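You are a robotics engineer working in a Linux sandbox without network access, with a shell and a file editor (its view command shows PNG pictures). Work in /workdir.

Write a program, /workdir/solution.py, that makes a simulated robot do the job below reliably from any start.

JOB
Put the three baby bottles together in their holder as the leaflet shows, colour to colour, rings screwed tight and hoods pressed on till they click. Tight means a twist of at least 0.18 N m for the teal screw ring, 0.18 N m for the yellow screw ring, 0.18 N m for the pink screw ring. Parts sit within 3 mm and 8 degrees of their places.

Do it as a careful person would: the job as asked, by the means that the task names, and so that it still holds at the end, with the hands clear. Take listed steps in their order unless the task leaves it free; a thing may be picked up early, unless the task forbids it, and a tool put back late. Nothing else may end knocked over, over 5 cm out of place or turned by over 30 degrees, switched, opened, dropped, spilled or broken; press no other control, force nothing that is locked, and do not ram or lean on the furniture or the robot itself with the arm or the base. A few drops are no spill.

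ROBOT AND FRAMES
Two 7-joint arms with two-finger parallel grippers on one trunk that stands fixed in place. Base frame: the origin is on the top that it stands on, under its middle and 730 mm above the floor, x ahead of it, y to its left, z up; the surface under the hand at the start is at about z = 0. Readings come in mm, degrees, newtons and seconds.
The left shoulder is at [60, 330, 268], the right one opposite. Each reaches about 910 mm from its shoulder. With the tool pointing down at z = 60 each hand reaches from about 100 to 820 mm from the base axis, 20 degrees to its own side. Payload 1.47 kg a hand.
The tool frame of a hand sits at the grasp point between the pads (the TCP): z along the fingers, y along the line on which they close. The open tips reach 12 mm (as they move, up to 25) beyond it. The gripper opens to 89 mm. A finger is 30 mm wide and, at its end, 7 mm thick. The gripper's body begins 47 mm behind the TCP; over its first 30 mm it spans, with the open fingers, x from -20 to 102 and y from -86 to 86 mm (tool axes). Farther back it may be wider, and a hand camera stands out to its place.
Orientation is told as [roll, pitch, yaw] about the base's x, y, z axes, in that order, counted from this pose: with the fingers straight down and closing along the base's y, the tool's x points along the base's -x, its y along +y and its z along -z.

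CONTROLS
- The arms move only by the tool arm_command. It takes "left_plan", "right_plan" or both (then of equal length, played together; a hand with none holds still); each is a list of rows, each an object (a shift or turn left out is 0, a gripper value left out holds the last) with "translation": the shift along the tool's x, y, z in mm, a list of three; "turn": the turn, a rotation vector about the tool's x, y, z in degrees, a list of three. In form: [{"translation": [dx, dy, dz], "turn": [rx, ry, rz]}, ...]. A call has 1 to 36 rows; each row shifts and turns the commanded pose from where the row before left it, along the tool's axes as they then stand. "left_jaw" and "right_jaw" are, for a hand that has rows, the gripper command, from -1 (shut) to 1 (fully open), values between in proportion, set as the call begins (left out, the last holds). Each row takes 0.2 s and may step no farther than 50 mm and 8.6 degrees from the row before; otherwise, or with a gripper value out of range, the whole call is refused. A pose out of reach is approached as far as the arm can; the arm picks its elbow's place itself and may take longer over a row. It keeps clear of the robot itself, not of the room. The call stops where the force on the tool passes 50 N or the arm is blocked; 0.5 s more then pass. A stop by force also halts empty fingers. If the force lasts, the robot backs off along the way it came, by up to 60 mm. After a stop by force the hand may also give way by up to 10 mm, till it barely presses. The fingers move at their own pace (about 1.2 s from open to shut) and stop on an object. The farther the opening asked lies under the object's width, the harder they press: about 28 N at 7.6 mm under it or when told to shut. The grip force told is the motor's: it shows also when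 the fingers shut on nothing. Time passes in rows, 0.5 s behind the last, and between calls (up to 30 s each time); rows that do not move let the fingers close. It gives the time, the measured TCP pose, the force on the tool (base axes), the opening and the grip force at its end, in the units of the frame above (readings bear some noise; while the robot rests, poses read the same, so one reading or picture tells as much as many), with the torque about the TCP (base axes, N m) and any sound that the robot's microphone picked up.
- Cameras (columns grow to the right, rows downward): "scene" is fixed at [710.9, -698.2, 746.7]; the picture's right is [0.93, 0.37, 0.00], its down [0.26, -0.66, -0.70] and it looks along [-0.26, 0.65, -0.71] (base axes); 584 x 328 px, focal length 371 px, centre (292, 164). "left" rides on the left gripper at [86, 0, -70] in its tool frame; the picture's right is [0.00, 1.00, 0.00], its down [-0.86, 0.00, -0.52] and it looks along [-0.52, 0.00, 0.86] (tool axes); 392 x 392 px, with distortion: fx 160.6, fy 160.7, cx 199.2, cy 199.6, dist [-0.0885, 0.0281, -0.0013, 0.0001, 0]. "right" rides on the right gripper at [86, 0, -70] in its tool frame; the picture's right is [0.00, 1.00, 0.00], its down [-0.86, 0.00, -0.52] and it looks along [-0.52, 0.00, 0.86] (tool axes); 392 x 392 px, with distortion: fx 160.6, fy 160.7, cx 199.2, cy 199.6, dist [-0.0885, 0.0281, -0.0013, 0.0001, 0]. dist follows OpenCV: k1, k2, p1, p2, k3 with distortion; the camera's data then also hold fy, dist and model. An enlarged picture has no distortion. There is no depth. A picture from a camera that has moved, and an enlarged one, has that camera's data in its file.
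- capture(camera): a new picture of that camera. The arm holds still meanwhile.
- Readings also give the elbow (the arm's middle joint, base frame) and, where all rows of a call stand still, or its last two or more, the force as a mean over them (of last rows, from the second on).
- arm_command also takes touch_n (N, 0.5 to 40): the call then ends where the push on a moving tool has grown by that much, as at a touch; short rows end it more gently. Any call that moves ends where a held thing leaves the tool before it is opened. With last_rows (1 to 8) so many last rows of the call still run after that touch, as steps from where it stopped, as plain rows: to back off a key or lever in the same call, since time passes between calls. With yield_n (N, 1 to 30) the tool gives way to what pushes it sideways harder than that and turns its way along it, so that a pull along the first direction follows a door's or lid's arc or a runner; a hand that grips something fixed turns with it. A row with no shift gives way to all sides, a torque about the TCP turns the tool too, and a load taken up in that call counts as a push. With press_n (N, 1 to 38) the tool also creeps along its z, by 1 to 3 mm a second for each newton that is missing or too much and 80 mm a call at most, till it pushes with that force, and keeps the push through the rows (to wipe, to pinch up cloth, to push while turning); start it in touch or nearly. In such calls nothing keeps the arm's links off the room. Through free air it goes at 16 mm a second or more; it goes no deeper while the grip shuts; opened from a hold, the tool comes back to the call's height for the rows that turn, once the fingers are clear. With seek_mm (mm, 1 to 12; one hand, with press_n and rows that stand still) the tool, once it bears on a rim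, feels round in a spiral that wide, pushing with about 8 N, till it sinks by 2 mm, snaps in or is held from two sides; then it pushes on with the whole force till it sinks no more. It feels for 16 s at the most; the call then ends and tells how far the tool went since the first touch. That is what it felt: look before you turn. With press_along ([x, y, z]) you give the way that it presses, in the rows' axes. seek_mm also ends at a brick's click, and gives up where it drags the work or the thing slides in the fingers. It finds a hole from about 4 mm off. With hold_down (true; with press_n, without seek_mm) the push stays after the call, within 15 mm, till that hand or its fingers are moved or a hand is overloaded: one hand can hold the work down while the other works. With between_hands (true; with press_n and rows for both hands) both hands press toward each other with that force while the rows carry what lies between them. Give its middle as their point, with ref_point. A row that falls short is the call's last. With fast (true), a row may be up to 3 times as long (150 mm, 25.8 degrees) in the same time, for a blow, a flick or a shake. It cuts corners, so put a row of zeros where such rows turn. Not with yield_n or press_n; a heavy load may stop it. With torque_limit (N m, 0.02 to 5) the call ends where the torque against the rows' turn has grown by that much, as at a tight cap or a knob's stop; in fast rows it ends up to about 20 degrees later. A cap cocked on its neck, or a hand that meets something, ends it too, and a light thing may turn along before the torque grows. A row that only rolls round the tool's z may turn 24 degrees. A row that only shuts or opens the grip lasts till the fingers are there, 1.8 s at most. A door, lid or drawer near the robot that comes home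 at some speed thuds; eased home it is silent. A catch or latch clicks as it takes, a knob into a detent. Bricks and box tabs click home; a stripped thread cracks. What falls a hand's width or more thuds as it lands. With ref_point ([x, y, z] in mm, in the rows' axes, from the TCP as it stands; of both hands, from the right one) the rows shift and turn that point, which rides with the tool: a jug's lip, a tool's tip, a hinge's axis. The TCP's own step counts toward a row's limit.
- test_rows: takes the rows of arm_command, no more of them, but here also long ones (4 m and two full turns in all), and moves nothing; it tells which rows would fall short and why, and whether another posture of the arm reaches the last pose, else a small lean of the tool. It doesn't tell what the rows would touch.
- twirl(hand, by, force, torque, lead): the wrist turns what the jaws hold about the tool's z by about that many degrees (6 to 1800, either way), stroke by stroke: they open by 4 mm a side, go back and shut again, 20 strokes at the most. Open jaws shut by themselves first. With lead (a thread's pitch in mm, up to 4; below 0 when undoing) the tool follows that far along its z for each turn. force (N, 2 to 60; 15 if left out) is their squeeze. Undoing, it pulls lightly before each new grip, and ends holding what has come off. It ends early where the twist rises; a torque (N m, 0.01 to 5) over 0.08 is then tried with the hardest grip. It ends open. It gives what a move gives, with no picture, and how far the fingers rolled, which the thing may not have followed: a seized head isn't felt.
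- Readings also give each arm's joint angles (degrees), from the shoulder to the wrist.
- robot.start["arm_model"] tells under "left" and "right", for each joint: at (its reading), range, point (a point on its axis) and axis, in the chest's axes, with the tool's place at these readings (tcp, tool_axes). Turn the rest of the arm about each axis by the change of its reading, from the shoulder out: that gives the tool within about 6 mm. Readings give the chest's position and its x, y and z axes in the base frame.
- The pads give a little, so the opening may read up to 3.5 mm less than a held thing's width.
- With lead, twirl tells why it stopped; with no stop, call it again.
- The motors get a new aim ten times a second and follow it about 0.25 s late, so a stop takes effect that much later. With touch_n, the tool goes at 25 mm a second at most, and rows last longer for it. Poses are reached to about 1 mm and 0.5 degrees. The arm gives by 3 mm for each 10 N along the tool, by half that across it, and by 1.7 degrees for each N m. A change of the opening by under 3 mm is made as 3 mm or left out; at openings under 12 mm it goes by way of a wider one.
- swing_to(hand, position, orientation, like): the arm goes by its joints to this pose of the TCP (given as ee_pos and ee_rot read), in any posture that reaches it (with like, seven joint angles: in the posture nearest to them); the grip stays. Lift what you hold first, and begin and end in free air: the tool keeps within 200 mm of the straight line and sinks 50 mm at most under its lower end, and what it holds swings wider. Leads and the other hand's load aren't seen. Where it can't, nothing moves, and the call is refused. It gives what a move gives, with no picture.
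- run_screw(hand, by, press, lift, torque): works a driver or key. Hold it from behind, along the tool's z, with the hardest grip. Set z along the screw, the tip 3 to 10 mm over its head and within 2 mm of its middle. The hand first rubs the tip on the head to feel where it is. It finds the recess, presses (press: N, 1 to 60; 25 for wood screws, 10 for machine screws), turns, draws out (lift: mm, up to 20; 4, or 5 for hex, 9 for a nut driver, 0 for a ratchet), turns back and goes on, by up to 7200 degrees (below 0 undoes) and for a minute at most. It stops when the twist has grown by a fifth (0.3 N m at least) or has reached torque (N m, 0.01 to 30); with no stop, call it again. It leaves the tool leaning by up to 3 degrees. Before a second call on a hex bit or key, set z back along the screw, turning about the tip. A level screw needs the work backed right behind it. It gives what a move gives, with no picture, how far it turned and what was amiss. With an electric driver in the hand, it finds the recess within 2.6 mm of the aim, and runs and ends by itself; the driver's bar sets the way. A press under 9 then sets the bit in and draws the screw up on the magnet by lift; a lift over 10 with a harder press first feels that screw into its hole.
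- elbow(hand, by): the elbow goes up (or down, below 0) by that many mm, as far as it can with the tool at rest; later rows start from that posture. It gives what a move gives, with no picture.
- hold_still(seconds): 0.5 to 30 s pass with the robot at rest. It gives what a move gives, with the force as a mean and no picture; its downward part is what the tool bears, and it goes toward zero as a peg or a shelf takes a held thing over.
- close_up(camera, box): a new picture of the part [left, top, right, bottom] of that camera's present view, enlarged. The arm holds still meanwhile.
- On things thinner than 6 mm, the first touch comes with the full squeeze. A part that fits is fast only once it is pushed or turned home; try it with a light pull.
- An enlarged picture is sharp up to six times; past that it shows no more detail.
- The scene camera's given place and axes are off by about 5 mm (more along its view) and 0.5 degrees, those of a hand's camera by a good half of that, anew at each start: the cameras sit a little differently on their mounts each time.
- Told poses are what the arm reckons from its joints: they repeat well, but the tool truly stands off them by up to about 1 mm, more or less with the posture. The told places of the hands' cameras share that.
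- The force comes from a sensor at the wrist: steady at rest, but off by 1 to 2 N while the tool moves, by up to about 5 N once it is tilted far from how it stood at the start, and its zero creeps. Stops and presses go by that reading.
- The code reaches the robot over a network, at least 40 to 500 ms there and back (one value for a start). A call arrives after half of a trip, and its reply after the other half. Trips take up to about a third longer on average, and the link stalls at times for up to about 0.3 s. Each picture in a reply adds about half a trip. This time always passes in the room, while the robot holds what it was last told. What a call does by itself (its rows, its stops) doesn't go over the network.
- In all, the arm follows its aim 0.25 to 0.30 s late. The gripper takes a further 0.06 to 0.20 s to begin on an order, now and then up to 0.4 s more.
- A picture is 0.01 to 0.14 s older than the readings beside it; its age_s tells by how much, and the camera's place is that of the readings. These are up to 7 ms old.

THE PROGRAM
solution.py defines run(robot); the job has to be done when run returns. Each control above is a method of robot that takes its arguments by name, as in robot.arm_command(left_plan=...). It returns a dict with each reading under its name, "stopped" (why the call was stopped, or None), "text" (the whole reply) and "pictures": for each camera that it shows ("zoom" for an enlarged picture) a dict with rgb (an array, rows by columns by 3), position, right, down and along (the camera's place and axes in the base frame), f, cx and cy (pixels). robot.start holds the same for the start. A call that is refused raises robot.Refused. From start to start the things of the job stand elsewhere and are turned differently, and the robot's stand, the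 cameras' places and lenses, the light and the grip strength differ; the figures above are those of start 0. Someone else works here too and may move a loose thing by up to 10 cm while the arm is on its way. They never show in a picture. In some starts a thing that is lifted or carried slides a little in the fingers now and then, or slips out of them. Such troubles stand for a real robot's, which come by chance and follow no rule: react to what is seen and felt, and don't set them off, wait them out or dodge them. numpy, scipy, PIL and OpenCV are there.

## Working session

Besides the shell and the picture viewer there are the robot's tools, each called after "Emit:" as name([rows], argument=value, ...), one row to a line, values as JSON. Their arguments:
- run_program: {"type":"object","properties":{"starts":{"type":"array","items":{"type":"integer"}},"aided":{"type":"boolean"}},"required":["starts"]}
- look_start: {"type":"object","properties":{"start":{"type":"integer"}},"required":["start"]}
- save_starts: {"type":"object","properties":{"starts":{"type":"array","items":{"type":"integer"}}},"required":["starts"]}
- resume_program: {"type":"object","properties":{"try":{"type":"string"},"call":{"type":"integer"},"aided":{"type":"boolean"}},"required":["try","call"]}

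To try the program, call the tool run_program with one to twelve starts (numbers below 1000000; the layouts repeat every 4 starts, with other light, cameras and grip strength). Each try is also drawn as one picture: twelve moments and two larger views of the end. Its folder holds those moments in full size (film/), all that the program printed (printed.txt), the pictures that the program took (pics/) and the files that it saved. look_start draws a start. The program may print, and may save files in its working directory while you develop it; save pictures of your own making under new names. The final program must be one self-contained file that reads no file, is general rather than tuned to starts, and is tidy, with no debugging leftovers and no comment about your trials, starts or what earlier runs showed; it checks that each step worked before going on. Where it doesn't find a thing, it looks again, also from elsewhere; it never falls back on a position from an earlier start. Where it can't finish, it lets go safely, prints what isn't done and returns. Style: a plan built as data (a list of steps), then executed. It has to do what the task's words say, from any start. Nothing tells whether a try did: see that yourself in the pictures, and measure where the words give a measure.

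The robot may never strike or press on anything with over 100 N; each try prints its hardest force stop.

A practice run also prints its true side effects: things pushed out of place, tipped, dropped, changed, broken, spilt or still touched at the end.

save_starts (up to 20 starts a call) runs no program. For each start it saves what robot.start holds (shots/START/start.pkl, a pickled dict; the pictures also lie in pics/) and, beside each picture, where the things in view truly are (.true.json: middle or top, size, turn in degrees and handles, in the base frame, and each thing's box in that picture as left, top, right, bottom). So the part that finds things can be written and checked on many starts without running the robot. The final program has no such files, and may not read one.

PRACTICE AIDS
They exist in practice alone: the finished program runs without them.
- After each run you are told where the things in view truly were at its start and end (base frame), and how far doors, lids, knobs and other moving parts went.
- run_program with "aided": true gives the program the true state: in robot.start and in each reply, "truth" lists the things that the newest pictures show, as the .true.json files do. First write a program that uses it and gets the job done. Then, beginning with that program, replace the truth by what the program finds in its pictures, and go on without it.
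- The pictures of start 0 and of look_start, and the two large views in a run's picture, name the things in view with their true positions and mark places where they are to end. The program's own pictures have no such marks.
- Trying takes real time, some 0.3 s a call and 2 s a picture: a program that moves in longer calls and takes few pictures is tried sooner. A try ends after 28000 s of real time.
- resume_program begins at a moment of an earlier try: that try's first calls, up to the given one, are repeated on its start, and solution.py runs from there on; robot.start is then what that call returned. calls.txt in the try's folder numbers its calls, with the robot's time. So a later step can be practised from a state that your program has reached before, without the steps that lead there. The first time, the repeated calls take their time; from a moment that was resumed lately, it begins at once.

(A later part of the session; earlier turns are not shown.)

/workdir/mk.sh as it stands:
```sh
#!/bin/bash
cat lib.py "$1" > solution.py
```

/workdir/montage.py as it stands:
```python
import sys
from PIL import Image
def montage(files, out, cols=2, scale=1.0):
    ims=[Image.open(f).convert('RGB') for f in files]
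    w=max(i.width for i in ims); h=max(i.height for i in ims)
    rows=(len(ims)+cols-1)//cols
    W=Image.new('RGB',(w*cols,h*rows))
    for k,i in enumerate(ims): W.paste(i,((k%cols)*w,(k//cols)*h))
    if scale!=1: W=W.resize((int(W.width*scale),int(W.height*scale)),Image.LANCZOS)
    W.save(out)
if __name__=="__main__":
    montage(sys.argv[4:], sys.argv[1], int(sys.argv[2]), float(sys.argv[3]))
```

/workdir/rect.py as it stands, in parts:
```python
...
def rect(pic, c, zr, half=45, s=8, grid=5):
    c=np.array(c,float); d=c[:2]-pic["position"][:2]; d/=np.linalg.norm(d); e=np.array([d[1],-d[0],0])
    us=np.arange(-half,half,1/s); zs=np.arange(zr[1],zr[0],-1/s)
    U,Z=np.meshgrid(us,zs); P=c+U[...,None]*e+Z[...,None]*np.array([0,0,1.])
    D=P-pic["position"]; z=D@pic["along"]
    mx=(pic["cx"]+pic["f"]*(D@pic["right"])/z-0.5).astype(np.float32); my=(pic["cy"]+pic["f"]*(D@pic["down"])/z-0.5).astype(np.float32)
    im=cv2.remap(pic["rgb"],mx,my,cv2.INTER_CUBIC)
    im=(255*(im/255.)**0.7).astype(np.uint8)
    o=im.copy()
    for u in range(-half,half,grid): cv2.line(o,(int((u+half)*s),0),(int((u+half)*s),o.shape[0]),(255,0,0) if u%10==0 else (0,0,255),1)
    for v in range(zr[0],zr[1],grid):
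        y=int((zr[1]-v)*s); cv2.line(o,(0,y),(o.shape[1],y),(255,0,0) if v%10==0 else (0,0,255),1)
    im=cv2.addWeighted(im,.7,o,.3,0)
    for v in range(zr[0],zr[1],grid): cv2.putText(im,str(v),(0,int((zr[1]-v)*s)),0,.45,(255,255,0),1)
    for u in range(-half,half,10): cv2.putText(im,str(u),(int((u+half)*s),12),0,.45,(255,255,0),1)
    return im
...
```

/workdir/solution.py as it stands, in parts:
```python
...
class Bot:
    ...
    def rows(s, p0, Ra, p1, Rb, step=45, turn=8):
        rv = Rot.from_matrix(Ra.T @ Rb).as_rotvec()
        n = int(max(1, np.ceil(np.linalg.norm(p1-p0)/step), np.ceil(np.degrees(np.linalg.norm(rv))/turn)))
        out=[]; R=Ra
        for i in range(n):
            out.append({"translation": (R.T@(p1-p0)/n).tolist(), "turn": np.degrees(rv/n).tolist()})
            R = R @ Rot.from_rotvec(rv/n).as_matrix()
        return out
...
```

View /workdir/pics/m.png

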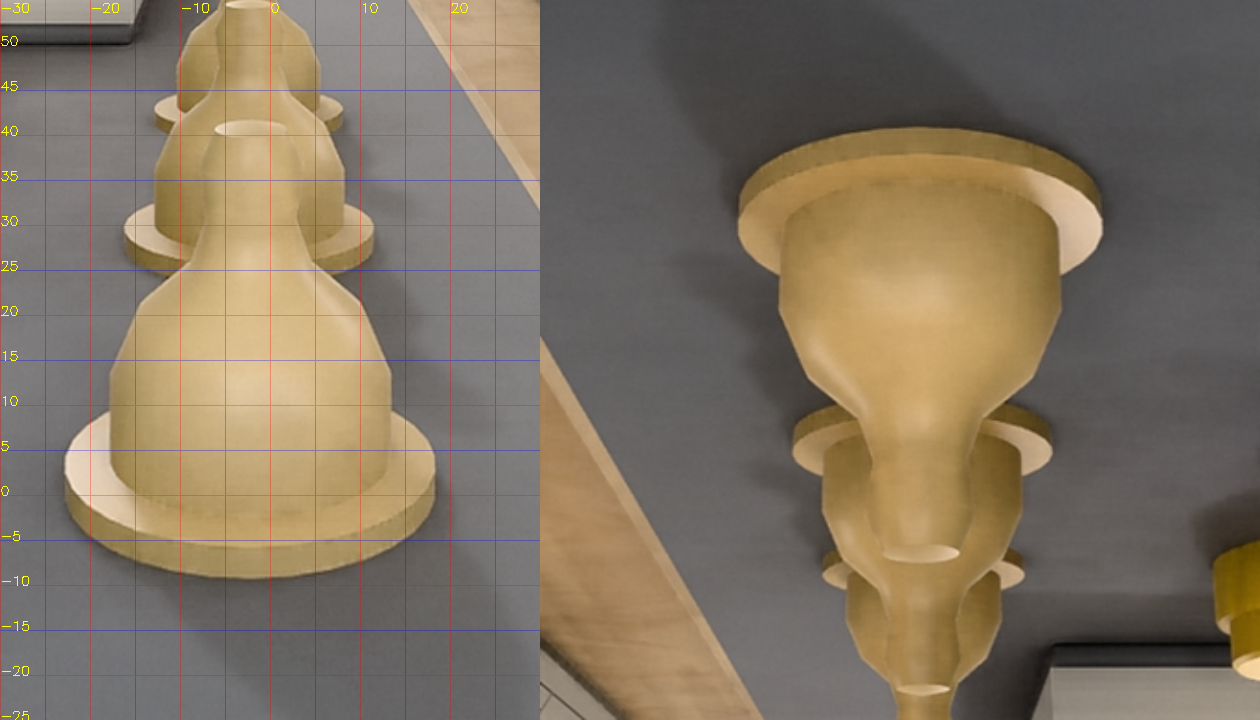

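```bash
cd /workdir; cat >> rect.py <<'EOF'
def top(pic, c, z, hx=60, hy=60, s=4, grid=10):
    xs=np.arange(-hx,hx,1/s); ys=np.arange(-hy,hy,1/s)
    Y,X=np.meshgrid(ys,xs); P=np.stack([c[0]+X,c[1]+Y,np.full_like(X,z)],-1)
    D=P-pic["position"]; z=D@pic["along"]; x=(D@pic["right"])/z; y=(D@pic["down"])/z
    if "dist" in pic:
        k1,k2,p1,p2,k3=pic["dist"]; r2=x*x+y*y; g=1+k1*r2+k2*r2*r2
        x,y=x*g+2*p1*x*y+p2*(r2+2*x*x), y*g+p1*(r2+2*y*y)+2*p2*x*y
    mx=(pic["cx"]+pic["f"]*x-0.5).astype(np.float32); my=(pic["cy"]+pic["f"]*y-0.5).astype(np.float32)
    im=cv2.remap(pic["rgb"],mx,my,cv2.INTER_CUBIC); o=im.copy()
    if grid:
        for u in range(-hy,hy,grid): cv2.line(o,(int((u+hy)*s),0),(int((u+hy)*s),o.shape[0]),(255,0,0),1); cv2.putText(o,str(u),(int((u+hy)*s),12),0,.35,(255,255,0),1)
        for u in range(-hx,hx,grid): cv2.line(o,(0,int((u+hx)*s)),(o.shape[1],int((u+hx)*s)),(255,0,0),1); cv2.putText(o,str(u),(0,int((u+hx)*s)),0,.35,(255,255,0),1)
    return cv2.addWeighted(im,.5,o,.5,0)
def load(png):
    import json
    d={k:(np.array(v) if isinstance(v,list) else v) for k,v in json.load(open(png[:-4]+".json")).items()}
    d["rgb"]=np.array(Image.open(png).convert("RGB")); return d
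EOF
python3 - <<'EOF'
from rect import *
pic,st=pickle.load(open(f"runs/005_start1/nipple_own.pkl","rb"))
Image.fromarray(top(pic,[431,17],43,60,140,6)).save("pics/m.png")
EOF
```

```text
(no output)
```

View /workdir/pics/m.png

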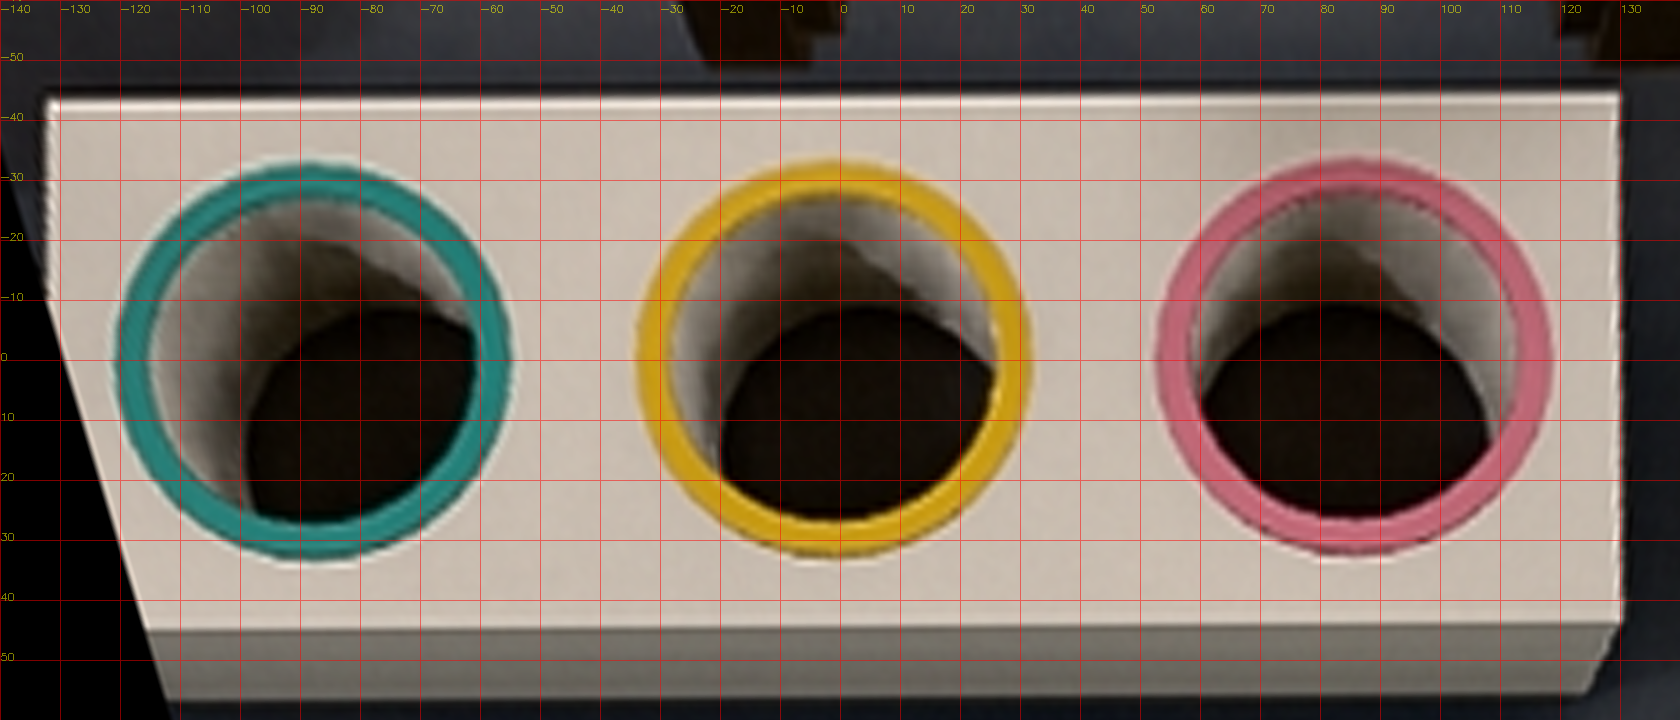

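```bash
cd /workdir; cat > lib.py <<'EOF'
import numpy as np, time, pickle
from PIL import Image
from scipy.spatial.transform import Rotation as Rot
R0 = np.diag([-1.0, 1.0, -1.0])
def ori(rpy): return Rot.from_euler("xyz", rpy, degrees=True).as_matrix() @ R0
def rpy(R): return Rot.from_matrix(R @ R0).as_euler("xyz", degrees=True)
def down(yaw): return ori([0,0,yaw])
SH={"left":np.array([60,330.]),"right":np.array([60,-330.])}
def head(R): return np.degrees(np.arctan2(R[1,0],R[0,0]))
def wrap(a): return (a+180)%360-180
def az(h,p): d=np.array(p[:2])-SH[h]; return np.degrees(np.arctan2(d[1],d[0]))
def upright(heading): return down(heading-180)
def proj(pic,P):
    d=np.array(P,float)-pic["position"]; z=d@pic["along"]
    x,y=d@pic["right"]/z,d@pic["down"]/z
    if "dist" in pic:
        k1,k2,p1,p2,k3=pic["dist"]; r2=x*x+y*y; g=1+k1*r2+k2*r2*r2
        x,y=x*g+2*p1*x*y+p2*(r2+2*x*x), y*g+p1*(r2+2*y*y)+2*p2*x*y
    return np.array([pic["cx"]+pic["f"]*x,pic["cy"]+pic.get("fy",pic["f"])*y])
Z={"translation":[0,0,0]}
class Bot:
    def __init__(s, robot):
        s.r = robot; s.last = robot.start
        s.aim={h:s.pose(h) for h in SH}
    def pose(s, h):
        return np.array(s.last[h+"_ee_pos"], float), ori(s.last[h+"_ee_rot"])
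    def sync(s,h): s.aim[h]=s.pose(h)
    def cmd(s, h, rows, jaw=None, **kw):
        if jaw is not None: kw[h+"_jaw"]=float(np.clip(jaw/44.5-1,-1,1))
        s.last = r = s.r.arm_command(**{h+"_plan": rows}, **kw)
        p,R=s.aim[h]
        for w in rows:
            p=p+R@np.array(w.get("translation",[0,0,0])); R=R@Rot.from_rotvec(w.get("turn",[0,0,0]),degrees=True).as_matrix()
        s.aim[h]=(p,R)
        if r["stopped"] or "press_n" in kw or "yield_n" in kw or "out of reach" in r["text"]: s.sync(h)
        return r
    def path(s,h,poses,jaw=None,what="",**kw):
        p,R=s.aim[h]; rows=[]
        for q,Q in poses:
            rows.append({"translation":(R.T@(q-p)).tolist(),"turn":Rot.from_matrix(R.T@Q).as_rotvec(degrees=True).tolist()}); p,R=q,Q
        for i in range(0,len(rows),36):
            r=s.cmd(h,rows[i:i+36],jaw,**kw)
            if r["stopped"]: break
        s.say(h,f"{what} {np.round(p,1)}"); return r
    def go(s, h, p, R=None, jaw=None, step=45, turn=8, still=0, **kw):
        p0, Ra = s.aim[h]; p=np.array(p,float)
        if R is None: R = Ra
        rv = Rot.from_matrix(Ra.T @ R).as_rotvec()
        n = int(max(1, np.ceil(np.linalg.norm(p-p0)/step), np.ceil(np.degrees(np.linalg.norm(rv))/turn)))
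        return s.path(h,[(p0+(p-p0)*i/n,Ra@Rot.from_rotvec(rv*i/n).as_matrix()) for i in range(1,n+1)]+[(p,R)]*still,jaw,"go",**kw)
    def fly(s,h,p,heading,jaw=None,step=45,**kw):
        p0,Ra=s.aim[h]; p=np.array(p,float)
        j7=s.last[h+"_joint angles"][6]*(1 if h=="left" else -1)
        h0=head(Ra); a0=az(h,p0); h0=a0+j7+wrap(h0-a0-j7)
        a1=a0+wrap(az(h,p)-a0); h1=a1+wrap(heading-a1)
        n=int(max(1,np.ceil(np.linalg.norm(p-p0)/step),np.ceil(abs(h1-h0)/7.5)))
        return s.path(h,[(p0+(p-p0)*i/n,upright(h0+(h1-h0)*i/n)) for i in range(1,n+1)],jaw,f"fly {heading:.0f}",**kw)
    def say(s, h, what=""):
        r=s.last
        extra={k:v for k,v in r.items() if not k.startswith(("left_","right_","chest","left joints allow","right joints allow")) and k not in("text","pictures","time_s","stopped","truth")}
        print(f"[{r['time_s']:.1f}] {h[0]} {what}: p {r[h+'_ee_pos']} r {r[h+'_ee_rot']} F {r[h+'_wrist_force']} M {r[h+'_moment']} w {r[h+'_grip_width']} g {r[h+'_grasp_force']}", r['stopped'] or "", extra or "")
    def jaw(s, h, w):
        r = s.cmd(h, [Z], jaw=w)
        s.say(h, f"jaw {w}")
        return r
    def cap(s, cam):
        r=s.r.capture(camera=cam); s.truth=r.get("truth"); return r["pictures"][cam]
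    def zoom(s, cam, box):
        return s.r.close_up(camera=cam, box=[float(b) for b in box])["pictures"]["zoom"]
    def look(b,cam,P,half,name):
        pic=b.cap(cam); u=proj(pic,P); d=(np.array(P)-pic["position"])@pic["along"]; s=max(33 if cam!="scene" else 28,half*pic["f"]/d)
        box=[u[0]-s,u[1]-s,u[0]+s,u[1]+s]
        H,W=pic["rgb"].shape[:2]
        z=b.zoom(cam,np.clip(box,0,[W,H,W,H])); Image.fromarray(z["rgb"]).save(name+".png"); pickle.dump((z,{k:v for k,v in b.last.items() if k!="pictures"}),open(name+".pkl","wb")); return z
    def tell(s,*names,cam="scene"):
        s.cap(cam)
        for t in s.truth:
            if any(n in t["name"] for n in names): print("   truth",{k:v for k,v in t.items() if k not in("box","size")})
EOF
cat > e4.py <<'EOF'
def run(robot):
    b = Bot(robot)
    H=np.array([431,17.])
    def move(h,name,p,zg,wopen,wshut,zrim,zend,touch=4):
        b.fly(h,[p[0],p[1],230],0,jaw=wopen)
        b.fly(h,[p[0],p[1],zg+10],0)
        b.go(h,[p[0],p[1],zg],step=4)
        b.jaw(h,wshut)
        b.fly(h,[p[0],p[1],zrim+15],0)
        b.fly(h,[H[0],H[1],zrim+15],0)
        b.look(h,b.pose(h)[0]-[0,0,30],50,name+"_over")
        b.go(h,[H[0],H[1],zend],step=3,touch_n=touch)
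        b.look(h,b.pose(h)[0]-[0,0,30],50,name+"_down")
    def leave(h,name,wopen):
        b.jaw(h,wopen)
        b.fly(h,[H[0],H[1],230],0)
        b.look(h,[H[0],H[1],110],50,name+"_left")
        b.tell(name)
    move("right","bottle",[380,-368],85,70,44,125,80); leave("right","yellow vented",70)
    move("right","vent",[489,-282],92,56,33,195,115); leave("right","vent",56)
    b.fly("right",[450,-280,260],0)
    move("left","nipple",[354,232],38.5,50,24,150,130); leave("left","nipple",50)
    move("left","ring",[439,232],35,68,44,185,115)
EOF
./mk.sh e4.py
```

```text
(no output)
```

Emit:
run_program(starts=[1], aided=true)

```text
start 1: the program ran to its end; ended at 109 s after 60 calls; force stops 0; side effects: wb ring yellow is still touched; picture: runs/007_start1/film.png
truly, at the start (base frame, mm): bottle holder middle [431.0, 17.0, 26.0], turned 91.0 degrees; teal vented bottle middle [379.0, -283.0, 57.0], turned 91.0 degrees; vent tube middle [489.0, -197.0, 43.0], turned 91.0 degrees; bottle nipple middle [354.0, 232.0, 29.0], turned 91.0 degrees; yellow vented bottle middle [380.0, -368.0, 57.0], turned 91.0 degrees; vent tube middle [489.0, -282.0, 43.0], turned 91.0 degrees; bottle nipple middle [353.0, 317.0, 29.0], turned 91.0 degrees; pink vented bottle middle [379.0, -198.0, 57.0], turned 91.0 degrees; vent tube middle [490.0, -367.0, 43.0], turned 91.0 degrees; bottle nipple middle [352.0, 402.0, 29.0], turned 91.0 degrees; teal screw ring middle [437.0, 402.0, 20.0], turned 1.0 degrees; teal bottle hood middle [529.0, 233.0, 33.0], turned 1.0 degrees; yellow screw ring middle [439.0, 232.0, 20.0], turned 1.0 degrees; yellow bottle hood middle [528.0, 318.0, 33.0], turned 1.0 degrees; pink screw ring middle [438.0, 317.0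, 20.0], turned 1.0 degrees; pink bottle hood middle [527.0, 403.0, 33.0], turned 1.0 degrees
truly, at the end (base frame, mm): bottle holder middle [431.0, 17.0, 26.0], turned 91.0 degrees; teal vented bottle middle [352.0, -182.0, 57.0], turned 129.0 degrees; vent tube middle [489.0, -197.0, 43.0], turned 91.0 degrees; bottle nipple middle [432.0, 18.0, 135.0], turned 91.0 degrees; yellow vented bottle middle [432.0, 17.0, 63.0], turned 91.0 degrees; bottle nipple middle [353.0, 317.0, 29.0], turned 91.0 degrees; pink vented bottle middle [282.0, -58.0, 26.0], turned -178.0 degrees; vent tube middle [490.0, -367.0, 43.0], turned 91.0 degrees; bottle nipple middle [352.0, 402.0, 29.0], turned 91.0 degrees; teal screw ring middle [437.0, 402.0, 20.0], turned 1.0 degrees; teal bottle hood middle [529.0, 233.0, 33.0], turned 1.0 degrees; yellow screw ring middle [432.0, 16.0, 126.0], turned 1.0 degrees; yellow bottle hood middle [528.0, 318.0, 33.0], turned 1.0 degrees; pink screw ring middle [438.0, 317.0, 20.0], turned 1.0 degrees; pink bottle hood middle [527.0, 403.0, 33.0], turned 1.0 degrees; grey project board middle [471.0, 18.0, 23.0], turned 91.0 degrees
 [0.0, 0.1, 179.8] F [-0.5, -0.3, 0.4] M [0.04, -0.08, 0.01] w 25.5 g 4.0  
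[74.4] l fly 0 [431.  17. 165.]: p [430.7, 17.7, 163.9] r [-0.1, 0.0, 179.8] F [0.4, 0.0, 0.0] M [-0.01, 0.05, 0.0] w 25.5 g 2.6  
[78.6] l go [431.  17. 130.]: p [430.8, 18.1, 146.1] r [-0.1, 0.0, 179.8] F [0.2, 0.1, 0.4] M [-0.05, 0.01, 0.0] w 25.5 g 4.6 stopped in row 9 (left hand): the force on the tool changed by as much as was asked; the commanded pose now lies on the row's line, as far along as the tool got {'stopped in row 9 (left hand)': "the force on the tool changed by as much as was asked; the commanded pose now lies on the row's line, as far along as the tool got"}
[82.5] l jaw 50: p [431.0, 16.8, 146.2] r [-0.1, 0.0, 179.8] F [0.3, 0.0, 0.3] M [0.0, 0.04, 0.0] w 50.2 g 0.1  
[83.9] l fly 0 [431.  17. 230.]: p [430.5, 16.0, 230.2] r [0.0, 0.1, -179.7] F [0.2, -0.1, 0.0] M [0.02, 0.02, 0.01] w 50.2 g 0.1  
   truth {'name': 'bottle nipple', 'centre': [431.0, 18.0, 135.0], 'yaw': 91.0, 'tilt': 0, 'foot_top_z': [115.0, 154.0]}
   truth {'name': 'bottle nipple', 'centre': [353.0, 317.0, 29.0], 'yaw': 91.0, 'tilt': 0, 'foot_top_z': [9.0, 48.0]}
   truth {'name': 'bottle nipple', 'centre': [352.0, 402.0, 29.0], 'yaw': 91.0, 'tilt': 0, 'foot_top_z': [9.0, 48.0]}
[88.8] l fly 0 [439. 232. 230.]: p [438.9, 231.1, 229.7] r [0.1, 0.1, -179.8] F [-0.1, 0.0, -0.1] M [-0.01, -0.02, 0.0] w 68.0 g 0.1  
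[91.6] l fly 0 [439. 232.  45.]: p [438.4, 231.1, 44.6] r [0.1, 0.1, -179.8] F [0.3, 0.1, -0.2] M [-0.02, 0.06, 0.0] w 68.0 g 0.1  
[93.2] l go [439. 232.  35.]: p [438.4, 231.0, 35.3] r [0.1, 0.0, -179.8] F [0.1, 0.1, 0.1] M [-0.02, 0.0, 0.0] w 68.0 g 0.1  
[95.5] l jaw 44: p [438.4, 231.0, 35.6] r [0.1, 0.1, -179.8] F [0.0, 0.2, 0.4] M [-0.04, 0.0, 0.0] w 52.8 g 27.0  
[98.1] l fly 0 [439. 232. 200.]: p [438.7, 231.7, 199.0] r [0.1, 0.1, -179.8] F [0.5, 0.2, -0.1] M [-0.04, 0.07, -0.01] w 52.8 g 27.4  
[100.9] l fly 0 [431.  17. 200.]: p [431.1, 16.6, 200.3] r [0.1, 0.1, -179.8] F [0.2, 0.1, -0.2] M [-0.02, 0.02, 0.0] w 52.8 g 27.6  
[107.9] l go [431.  17. 115.]: p [431.7, 16.2, 141.5] r [0.1, 0.1, -179.8] F [0.2, 0.2, 1.0] M [-0.01, 0.05, 0.0] w 52.8 g 27.6 stopped in row 23 (left hand): the force on the tool changed by as much as was asked; the commanded pose now lies on the row's line, as far along as the tool got {'stopped in row 23 (left hand)': "the force on the tool changed by as much as was asked; the commanded pose now lies on the row's line, as far along as the tool got"}
```

```bash
cd /workdir; cut -c1-200 runs/007_start1/printed.txt | head -42; cd runs/007_start1; python3 ../../montage.py ../../pics/m.png 4 1 {bottle,vent,nipple,ring}_over.png {bottle,vent,nipple,ring}_down.png *_left.png
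```

```text
[5.6] r fly 0 [ 380. -368.  230.]: p [380.2, -367.8, 230.0] r [0.0, 0.3, -180.0] F [0.2, 0.6, 0.3] M [-0.08, 0.01, 0.01] w 69.9 g 0.0  
[7.2] r fly 0 [ 380. -368.   95.]: p [379.6, -367.9, 94.8] r [0.1, 0.1, -179.9] F [-0.4, 0.5, -0.1] M [-0.07, -0.05, 0.0] w 69.9 g 0.1  
[8.8] r go [ 380. -368.   85.]: p [380.2, -367.9, 84.8] r [0.1, 0.1, -179.9] F [-0.1, -0.4, 0.6] M [0.07, -0.02, 0.0] w 69.9 g 0.1  
[11.1] r jaw 44: p [380.1, -367.9, 85.0] r [0.1, 0.1, -179.9] F [0.2, 0.2, 0.3] M [-0.02, 0.02, 0.01] w 52.1 g 27.3  
[12.5] r fly 0 [ 380. -368.  140.]: p [379.9, -368.1, 140.6] r [0.1, 0.2, -179.9] F [0.0, -0.2, 0.0] M [0.04, -0.02, 0.01] w 52.1 g 27.3  
[15.4] r fly 0 [431.  17. 140.]: p [431.0, 17.4, 139.6] r [0.1, 0.1, -179.8] F [0.0, 0.1, -0.4] M [-0.01, -0.01, 0.0] w 52.1 g 27.4  
[21.6] r go [431.  17.  80.]: p [431.5, 17.0, 91.0] r [0.1, 0.1, -179.9] F [-0.2, -0.5, 0.8] M [0.04, -0.01, 0.01] w 52.1 g 26.8 stopped in row 19 (right hand): the force on the tool changed by as muc
[24.6] r jaw 70: p [431.5, 17.1, 91.0] r [0.1, 0.1, -179.9] F [0.2, -0.3, 0.1] M [0.05, 0.02, 0.01] w 69.9 g 0.1  
[26.4] r fly 0 [431.  17. 230.]: p [431.0, 16.6, 230.1] r [0.1, 0.1, -179.9] F [0.3, -0.3, 0.6] M [0.04, 0.05, -0.01] w 69.9 g 0.1  
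   truth {'name': 'yellow vented bottle', 'centre': [432.0, 17.0, 63.0], 'yaw': 91.0, 'tilt': 0, 'foot_top_z': [15.0, 111.0]}
[31.1] r fly 0 [ 489. -282.  230.]: p [489.1, -282.6, 229.9] r [-0.5, -0.2, -179.8] F [0.1, 0.1, -0.1] M [-0.01, 0.01, 0.01] w 55.9 g 0.2  
[32.8] r fly 0 [ 489. -282.  102.]: p [488.9, -282.0, 101.9] r [-0.3, -0.3, -179.8] F [0.3, 0.0, 0.8] M [0.0, 0.04, 0.01] w 55.9 g 0.0  
[34.3] r go [ 489. -282.   92.]: p [488.8, -281.8, 91.5] r [-0.3, -0.2, -179.9] F [-0.2, -0.2, -0.1] M [0.04, -0.05, 0.0] w 55.9 g 0.0  
[36.6] r jaw 33: p [488.9, -281.8, 91.9] r [-0.3, -0.2, -179.9] F [-0.3, -0.1, 0.5] M [0.03, -0.05, 0.0] w 39.1 g 21.1  
[38.3] r fly 0 [ 489. -282.  210.]: p [488.5, -281.7, 209.1] r [-0.3, -0.3, -179.9] F [0.5, -0.2, -0.1] M [0.03, 0.06, 0.01] w 39.1 g 20.7  
[40.8] r fly 0 [431.  17. 210.]: p [430.4, 17.6, 209.6] r [-0.1, 0.0, 179.9] F [-0.5, 0.1, -0.2] M [0.0, -0.08, 0.01] w 39.1 g 20.8  
[48.6] r go [431.  17. 115.]: p [431.0, 17.3, 135.2] r [-0.1, 0.0, 179.9] F [-0.5, -0.4, 0.7] M [0.02, -0.05, 0.0] w 39.1 g 21.2 stopped in row 27 (right hand): the force on the tool changed by as muc
[51.7] r jaw 56: p [431.1, 17.4, 135.2] r [-0.1, 0.0, 179.9] F [-0.2, -0.2, -0.2] M [0.04, -0.05, 0.0] w 55.9 g 0.1  
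[53.3] r fly 0 [431.  17. 230.]: p [430.5, 16.8, 229.8] r [-0.1, 0.1, 179.9] F [0.0, -0.2, 0.5] M [0.03, -0.02, -0.01] w 55.9 g 0.2  
   truth {'name': 'teal vented bottle', 'centre': [352.0, -182.0, 57.0], 'yaw': 129.0, 'tilt': 0, 'foot_top_z': [9.0, 105.0]}
   truth {'name': 'vent tube', 'centre': [489.0, -197.0, 43.0], 'yaw': 91.0, 'tilt': 0, 'foot_top_z': [9.0, 76.0]}
   truth {'name': 'yellow vented bottle', 'centre': [432.0, 17.0, 63.0], 'yaw': 91.0, 'tilt': 0, 'foot_top_z': [15.0, 111.0]}
   truth {'name': 'vent tube', 'centre': [432.0, 17.0, 85.0], 'yaw': 90.0, 'tilt': 0, 'foot_top_z': [51.0, 118.0]}
   truth {'name': 'pink vented bottle', 'centre': [282.0, -58.0, 26.0], 'yaw': -178.0, 'tilt': 90, 'foot_top_z': [-2.0, 54.0]}
   truth {'name': 'vent tube', 'centre': [490.0, -367.0, 43.0], 'yaw': 91.0, 'tilt': 0, 'foot_top_z': [9.0, 76.0]}
[58.6] r fly 0 [ 450. -280.  260.]: p [450.5, -279.6, 259.9] r [-0.1, 0.0, 179.9] F [0.0, 0.0, 0.1] M [0.01, -0.02, 0.02] w 55.9 g 0.0  
[64.5] l fly 0 [354. 232. 230.]: p [354.4, 231.9, 228.9] r [-0.2, 0.0, -179.8] F [-0.2, 0.2, 0.2] M [-0.04, -0.04, -0.01] w 50.2 g 0.1  
[66.5] l fly 0 [354.  232.   48.5]: p [354.3, 231.6, 47.6] r [-0.1, -0.2, 179.8] F [0.2, 0.1, 0.1] M [-0.02, 0.01, -0.01] w 50.2 g 0.0  
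[68.0] l go [354.  232.   38.5]: p [354.1, 231.5, 37.4] r [-0.1, -0.1, 179.8] F [0.6, 0.1, -0.1] M [-0.02, 0.08, 0.0] w 50.2 g 0.1  
[69.8] l jaw 24: p [354.4, 231.4, 37.8] r [-0.1, 0.0, 179.8] F [0.6, -0.1, 0.4] M [0.0, 0.08, 0.0] w 25.1 g 3.5  
[71.4] l fly 0 [354. 232. 165.]: p [353.8, 231.6, 164.2] r [0.0, 0.1, 179.8] F [-0.5, -0.3, 0.4] M [0.04, -0.08, 0.01] w 25.5 g 4.0  
[74.4] l fly 0 [431.  17. 165.]: p [430.7, 17.7, 163.9] r [-0.1, 0.0, 179.8] F [0.4, 0.0, 0.0] M [-0.01, 0.05, 0.0] w 25.5 g 2.6  
[78.6] l go [431.  17. 130.]: p [430.8, 18.1, 146.1] r [-0.1, 0.0, 179.8] F [0.2, 0.1, 0.4] M [-0.05, 0.01, 0.0] w 25.5 g 4.6 stopped in row 9 (left hand): the force on the tool changed by as much as 
[82.5] l jaw 50: p [431.0, 16.8, 146.2] r [-0.1, 0.0, 179.8] F [0.3, 0.0, 0.3] M [0.0, 0.04, 0.0] w 50.2 g 0.1  
[83.9] l fly 0 [431.  17. 230.]: p [430.5, 16.0, 230.2] r [0.0, 0.1, -179.7] F [0.2, -0.1, 0.0] M [0.02, 0.02, 0.01] w 50.2 g 0.1  
   truth {'name': 'bottle nipple', 'centre': [431.0, 18.0, 135.0], 'yaw': 91.0, 'tilt': 0, 'foot_top_z': [115.0, 154.0]}
   truth {'name': 'bottle nipple', 'centre': [353.0, 317.0, 29.0], 'yaw': 91.0, 'tilt': 0, 'foot_top_z': [9.0, 48.0]}
   truth {'name': 'bottle nipple', 'centre': [352.0, 402.0, 29.0], 'yaw': 91.0, 'tilt': 0, 'foot_top_z': [9.0, 48.0]}
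[88.8] l fly 0 [439. 232. 230.]: p [438.9, 231.1, 229.7] r [0.1, 0.1, -179.8] F [-0.1, 0.0, -0.1] M [-0.01, -0.02, 0.0] w 68.0 g 0.1  
[91.6] l fly 0 [439. 232.  45.]: p [438.4, 231.1, 44.6] r [0.1, 0.1, -179.8] F [0.3, 0.1, -0.2] M [-0.02, 0.06, 0.0] w 68.0 g 0.1  
[93.2] l go [439. 232.  35.]: p [438.4, 231.0, 35.3] r [0.1, 0.0, -179.8] F [0.1, 0.1, 0.1] M [-0.02, 0.0, 0.0] w 68.0 g 0.1  
[95.5] l jaw 44: p [438.4, 231.0, 35.6] r [0.1, 0.1, -179.8] F [0.0, 0.2, 0.4] M [-0.04, 0.0, 0.0] w 52.8 g 27.0  
```

View /workdir/pics/m.png

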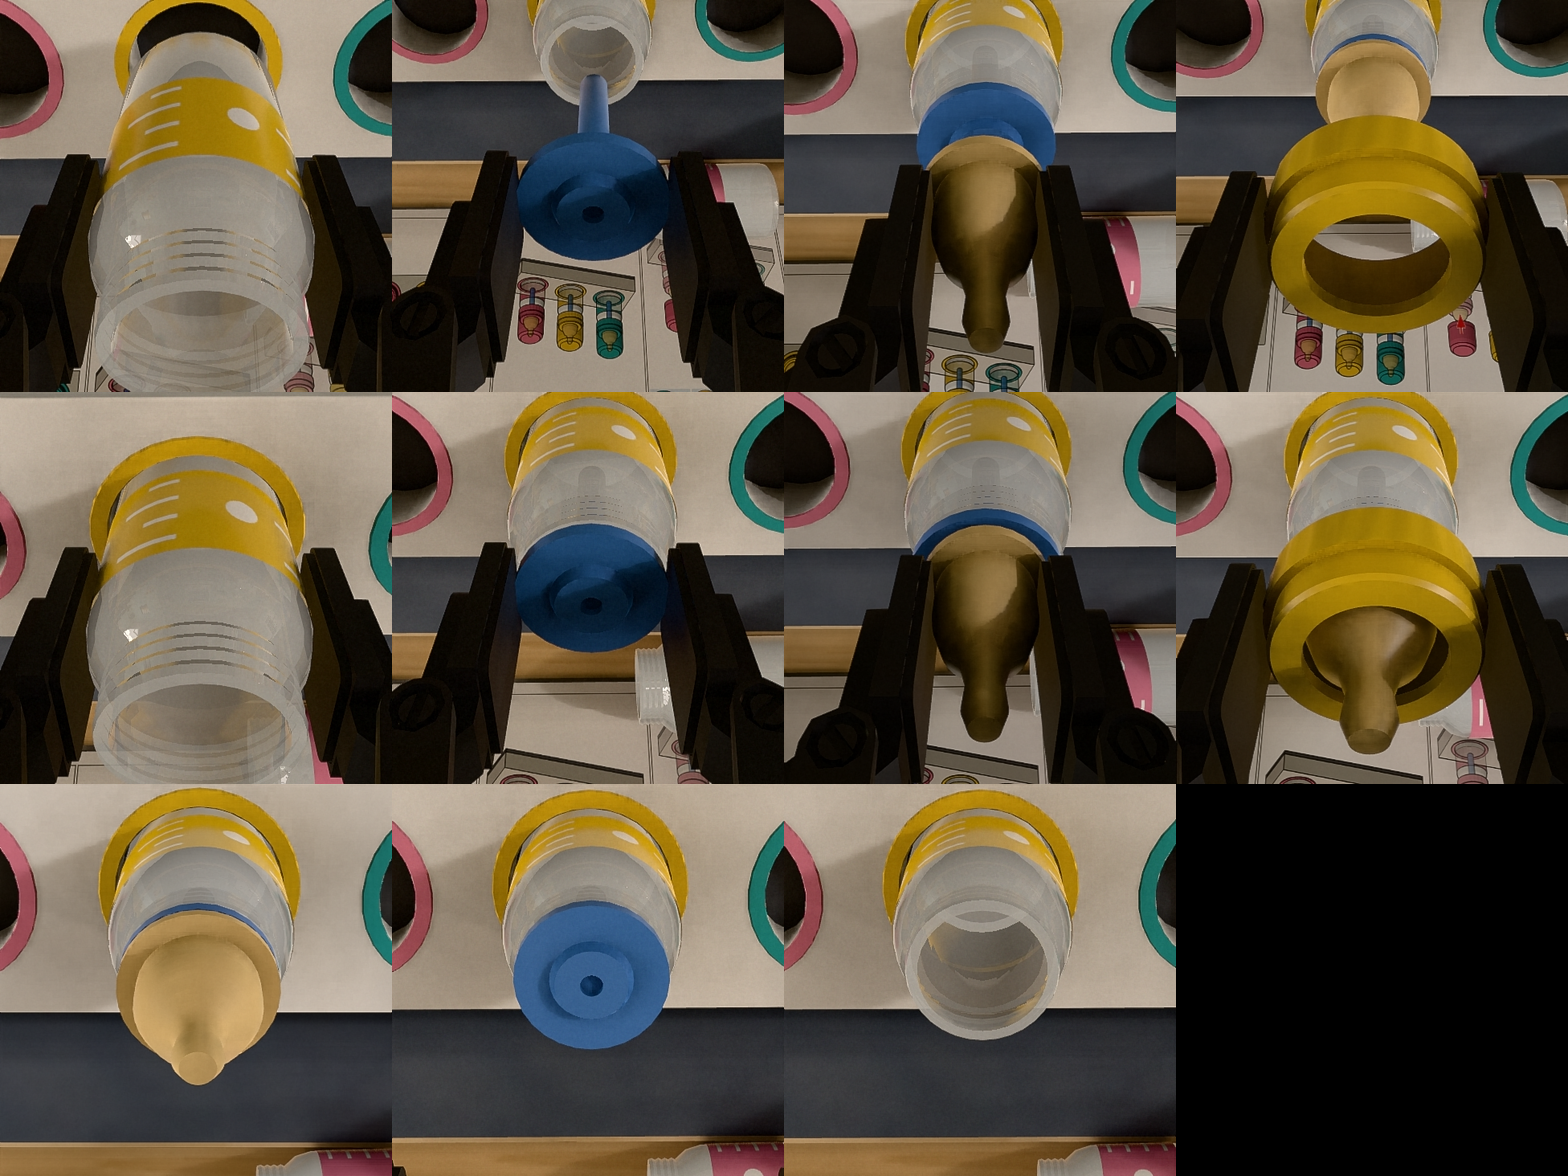

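View /workdir/runs/007_start1/film.png

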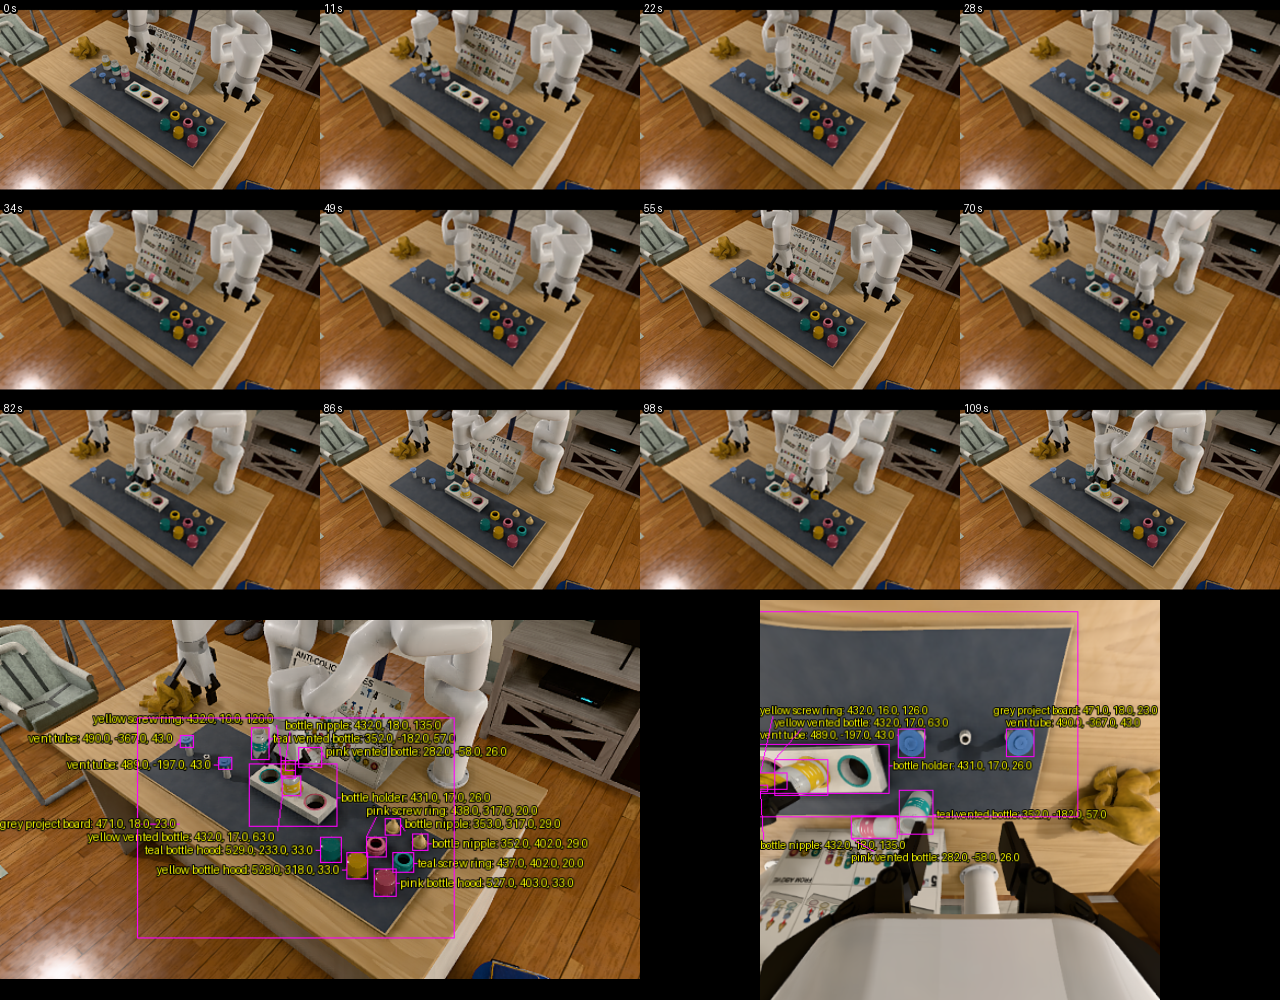

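```bash
cd /workdir; tail -5 runs/007_start1/calls.txt; cat > e5.py <<'EOF'
def run(robot):
    b = Bot(robot); h="left"
    b.say(h)
    for i in range(6):
        p=b.aim[h][0]
        b.go(h,p-[0,0,2],step=3,still=2)
        if b.last[h+"_wrist_force"][2]>10: break
    b.tell("yellow screw","yellow vent","nipple")
    b.look(h,b.pose(h)[0]-[0,0,30],50,"a")
    b.cmd(h,[Z]*5,press_n=8); b.say(h,"press")
    b.tell("yellow screw","yellow vent","nipple")
    b.look(h,b.pose(h)[0]-[0,0,30],50,"b")
    for i in range(4):
        b.cmd(h,[{"turn":[0,0,10]}]*3,press_n=8,torque_limit=0.25); b.say(h,"turn")
        b.tell("yellow screw","yellow vent")
    b.look(h,b.pose(h)[0]-[0,0,30],50,"c")
    print(b.last["text"])
EOF
./mk.sh e5.py
```

```text
56 101.4 s capture
57 102.0 s close_up
58 107.9 s arm_command
59 108.3 s capture
60 109.0 s close_up
```

Emit:
resume_program(try="runs/007_start1", call=58, aided=true)

```text
start 1: the program ran to its end; ended at 130 s after 20 calls; force stops 0; side effects: wb ring yellow is still touched; picture: runs/008_start1/film.png
truly, at the start (base frame, mm): bottle holder middle [431.0, 17.0, 26.0], turned 91.0 degrees; teal vented bottle middle [379.0, -283.0, 57.0], turned 91.0 degrees; vent tube middle [489.0, -197.0, 43.0], turned 91.0 degrees; bottle nipple middle [354.0, 232.0, 29.0], turned 91.0 degrees; yellow vented bottle middle [380.0, -368.0, 57.0], turned 91.0 degrees; vent tube middle [489.0, -282.0, 43.0], turned 91.0 degrees; bottle nipple middle [353.0, 317.0, 29.0], turned 91.0 degrees; pink vented bottle middle [379.0, -198.0, 57.0], turned 91.0 degrees; vent tube middle [490.0, -367.0, 43.0], turned 91.0 degrees; bottle nipple middle [352.0, 402.0, 29.0], turned 91.0 degrees; teal screw ring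 middle [437.0, 402.0, 20.0], turned 1.0 degrees; teal bottle hood middle [529.0, 233.0, 33.0], turned 1.0 degrees; yellow screw ring middle [439.0, 232.0, 20.0], turned 1.0 degrees; yellow bottle hood middle [528.0, 318.0, 33.0], turned 1.0 degrees; pink screw ring middle [438.0, 317.0, 20.0], turned 1.0 degrees; pink bottle hood middle [527.0, 403.0, 33.0], turned 1.0 degrees
truly, at the end (base frame, mm): bottle holder middle [431.0, 17.0, 26.0], turned 91.0 degrees; teal vented bottle middle [352.0, -182.0, 57.0], turned 129.0 degrees; vent tube middle [489.0, -197.0, 43.0], turned 91.0 degrees; bottle nipple middle [435.0, 14.0, 136.0], turned -27.0 degrees; yellow vented bottle middle [433.0, 16.0, 63.0], turned 85.0 degrees; bottle nipple middle [353.0, 317.0, 29.0], turned 91.0 degrees; pink vented bottle middle [282.0, -58.0, 26.0], turned -178.0 degrees; vent tube middle [490.0, -367.0, 43.0], turned 91.0 degrees; bottle nipple middle [352.0, 402.0, 29.0], turned 91.0 degrees; teal screw ring middle [437.0, 402.0, 20.0], turned 1.0 degrees; teal bottle hood middle [529.0, 233.0, 33.0], turned 1.0 degrees; yellow screw ring middle [433.0, 15.0, 125.0], turned -119.0 degrees; yellow bottle hood middle [528.0, 318.0, 33.0], turned 1.0 degrees; pink screw ring middle [438.0, 317.0, 20.0], turned 1.0 degrees; pink bottle hood middle [527.0, 403.0, 33.0], turned 1.0 degrees; grey project board middle [471.0, 18.0, 23.0], turned 91.0 degrees
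.0, 'tilt': 0, 'foot_top_z': [9.0, 48.0]}
   truth {'name': 'bottle nipple', 'centre': [352.0, 402.0, 29.0], 'yaw': 91.0, 'tilt': 0, 'foot_top_z': [9.0, 48.0]}
   truth {'name': 'yellow screw ring', 'centre': [434.0, 16.0, 125.0], 'yaw': 1.0, 'tilt': 0, 'foot_top_z': [115.0, 136.0]}
[120.5] l turn: p [432.3, 16.2, 141.1] r [-0.3, 0.5, 150.4] F [-0.3, 1.1, 8.5] M [0.13, 0.05, 0.02] w 52.8 g 27.8  
   truth {'name': 'yellow vented bottle', 'centre': [433.0, 17.0, 63.0], 'yaw': 89.0, 'tilt': 1, 'foot_top_z': [15.0, 112.0]}
   truth {'name': 'yellow screw ring', 'centre': [433.0, 16.0, 125.0], 'yaw': -29.0, 'tilt': 0, 'foot_top_z': [114.0, 136.0]}
[122.8] l turn: p [432.6, 17.0, 141.0] r [-0.4, 0.4, 120.3] F [-0.4, 1.5, 6.8] M [0.11, -0.09, 0.05] w 52.8 g 27.1  
   truth {'name': 'yellow vented bottle', 'centre': [433.0, 17.0, 63.0], 'yaw': 87.0, 'tilt': 1, 'foot_top_z': [15.0, 112.0]}
   truth {'name': 'yellow screw ring', 'centre': [433.0, 16.0, 125.0], 'yaw': -59.0, 'tilt': 1, 'foot_top_z': [114.0, 136.0]}
[125.1] l turn: p [433.4, 16.1, 141.1] r [-0.3, 0.1, 90.3] F [0.1, 1.4, 8.3] M [0.02, -0.15, 0.03] w 52.8 g 27.8  
   truth {'name': 'yellow vented bottle', 'centre': [433.0, 16.0, 63.0], 'yaw': 87.0, 'tilt': 1, 'foot_top_z': [15.0, 112.0]}
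   truth {'name': 'yellow screw ring', 'centre': [434.0, 15.0, 125.0], 'yaw': -89.0, 'tilt': 1, 'foot_top_z': [114.0, 136.0]}
[127.4] l turn: p [433.0, 16.5, 141.0] r [-0.7, 0.3, 60.4] F [1.0, 1.2, 8.1] M [-0.07, -0.17, 0.03] w 52.8 g 27.5  
   truth {'name': 'yellow vented bottle', 'centre': [433.0, 16.0, 63.0], 'yaw': 85.0, 'tilt': 1, 'foot_top_z': [15.0, 112.0]}
   truth {'name': 'yellow screw ring', 'centre': [433.0, 15.0, 125.0], 'yaw': -119.0, 'tilt': 1, 'foot_top_z': [114.0, 136.0]}
time_s: 127.4
left_ee_pos: [433.0, 16.5, 141.0]
left_ee_rot: [-0.7, 0.3, 60.4]
left_wrist_force: [1.0, 1.2, 8.1]
left_moment: [-0.07, -0.17, 0.03]
left_grip_width: 52.8
left_grasp_force: 27.5
left_joint angles: [-3.3, 12.4, 45.0, 121.3, -11.3, 49.6, -71.3]
left_elbow: [160.9, 298.8, 546.0]
right_ee_pos: [450.3, -279.6, 260.1]
right_ee_rot: [-0.1, 0.1, 179.9]
right_wrist_force: [-0.3, 0.1, 0.5]
right_moment: [-0.02, -0.05, 0.01]
right_grip_width: 55.9
right_grasp_force: 0.1
right_joint angles: [4.6, -15.8, 2.5, 128.0, 0.8, 67.7, 6.7]
right_elbow: [31.1, -329.9, 564.0]
left joints allow a turn about the tool's z of: [130.0, -250.0]
chest position: [0.1, 0.0, 267.8]
chest axes: [[1.0, 0.0, 0.0001], [0.0, 1.0, 0.0], [-0.0001, 0.0, 1.0]]
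```

```bash
cd /workdir; cut -c1-200 runs/008_start1/printed.txt | head -16; cd runs/008_start1; python3 ../../montage.py ../../pics/m.png 3 1.5 a.png b.png c.png
```

```text
[107.9] l : p [431.8, 16.4, 141.4] r [0.1, 0.1, -179.8] F [0.2, 0.2, 1.0] M [-0.01, 0.05, 0.0] w 52.8 g 27.7 stopped in row 23 (left hand): the force on the tool changed by as much as was asked; the c
[109.5] l go [431.8  16.4 139.4]: p [431.5, 17.0, 141.3] r [0.0, 0.2, -179.8] F [0.2, 0.2, 3.3] M [0.04, 0.04, 0.0] w 52.8 g 27.2  
[111.1] l go [431.8  16.4 137.4]: p [432.2, 16.2, 141.2] r [0.0, 0.2, -179.8] F [-0.7, 1.1, 7.2] M [0.13, 0.06, 0.01] w 52.8 g 27.6  
[112.7] l go [431.8  16.4 135.4]: p [432.4, 16.0, 141.0] r [-0.2, 0.3, -179.8] F [-0.6, 2.0, 10.6] M [0.22, 0.1, 0.01] w 52.8 g 27.6  
   truth {'name': 'bottle nipple', 'centre': [433.0, 18.0, 135.0], 'yaw': 91.0, 'tilt': 3, 'foot_top_z': [115.0, 156.0]}
   truth {'name': 'yellow vented bottle', 'centre': [432.0, 17.0, 63.0], 'yaw': 91.0, 'tilt': 0, 'foot_top_z': [15.0, 111.0]}
   truth {'name': 'bottle nipple', 'centre': [353.0, 317.0, 29.0], 'yaw': 91.0, 'tilt': 0, 'foot_top_z': [9.0, 48.0]}
   truth {'name': 'bottle nipple', 'centre': [352.0, 402.0, 29.0], 'yaw': 91.0, 'tilt': 0, 'foot_top_z': [9.0, 48.0]}
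   truth {'name': 'yellow screw ring', 'centre': [433.0, 16.0, 125.0], 'yaw': 1.0, 'tilt': 0, 'foot_top_z': [114.0, 136.0]}
[116.8] l press: p [432.7, 15.9, 141.0] r [0.0, 0.3, -179.8] F [-0.1, 0.5, 8.7] M [0.15, 0.06, 0.0] w 52.8 g 27.6  
   truth {'name': 'bottle nipple', 'centre': [433.0, 18.0, 135.0], 'yaw': 91.0, 'tilt': 4, 'foot_top_z': [115.0, 156.0]}
   truth {'name': 'yellow vented bottle', 'centre': [433.0, 17.0, 63.0], 'yaw': 90.0, 'tilt': 0, 'foot_top_z': [15.0, 111.0]}
   truth {'name': 'bottle nipple', 'centre': [353.0, 317.0, 29.0], 'yaw': 91.0, 'tilt': 0, 'foot_top_z': [9.0, 48.0]}
   truth {'name': 'bottle nipple', 'centre': [352.0, 402.0, 29.0], 'yaw': 91.0, 'tilt': 0, 'foot_top_z': [9.0, 48.0]}
   truth {'name': 'yellow screw ring', 'centre': [434.0, 16.0, 125.0], 'yaw': 1.0, 'tilt': 0, 'foot_top_z': [115.0, 136.0]}
[120.5] l turn: p [432.3, 16.2, 141.1] r [-0.3, 0.5, 150.4] F [-0.3, 1.1, 8.5] M [0.13, 0.05, 0.02] w 52.8 g 27.8  
```

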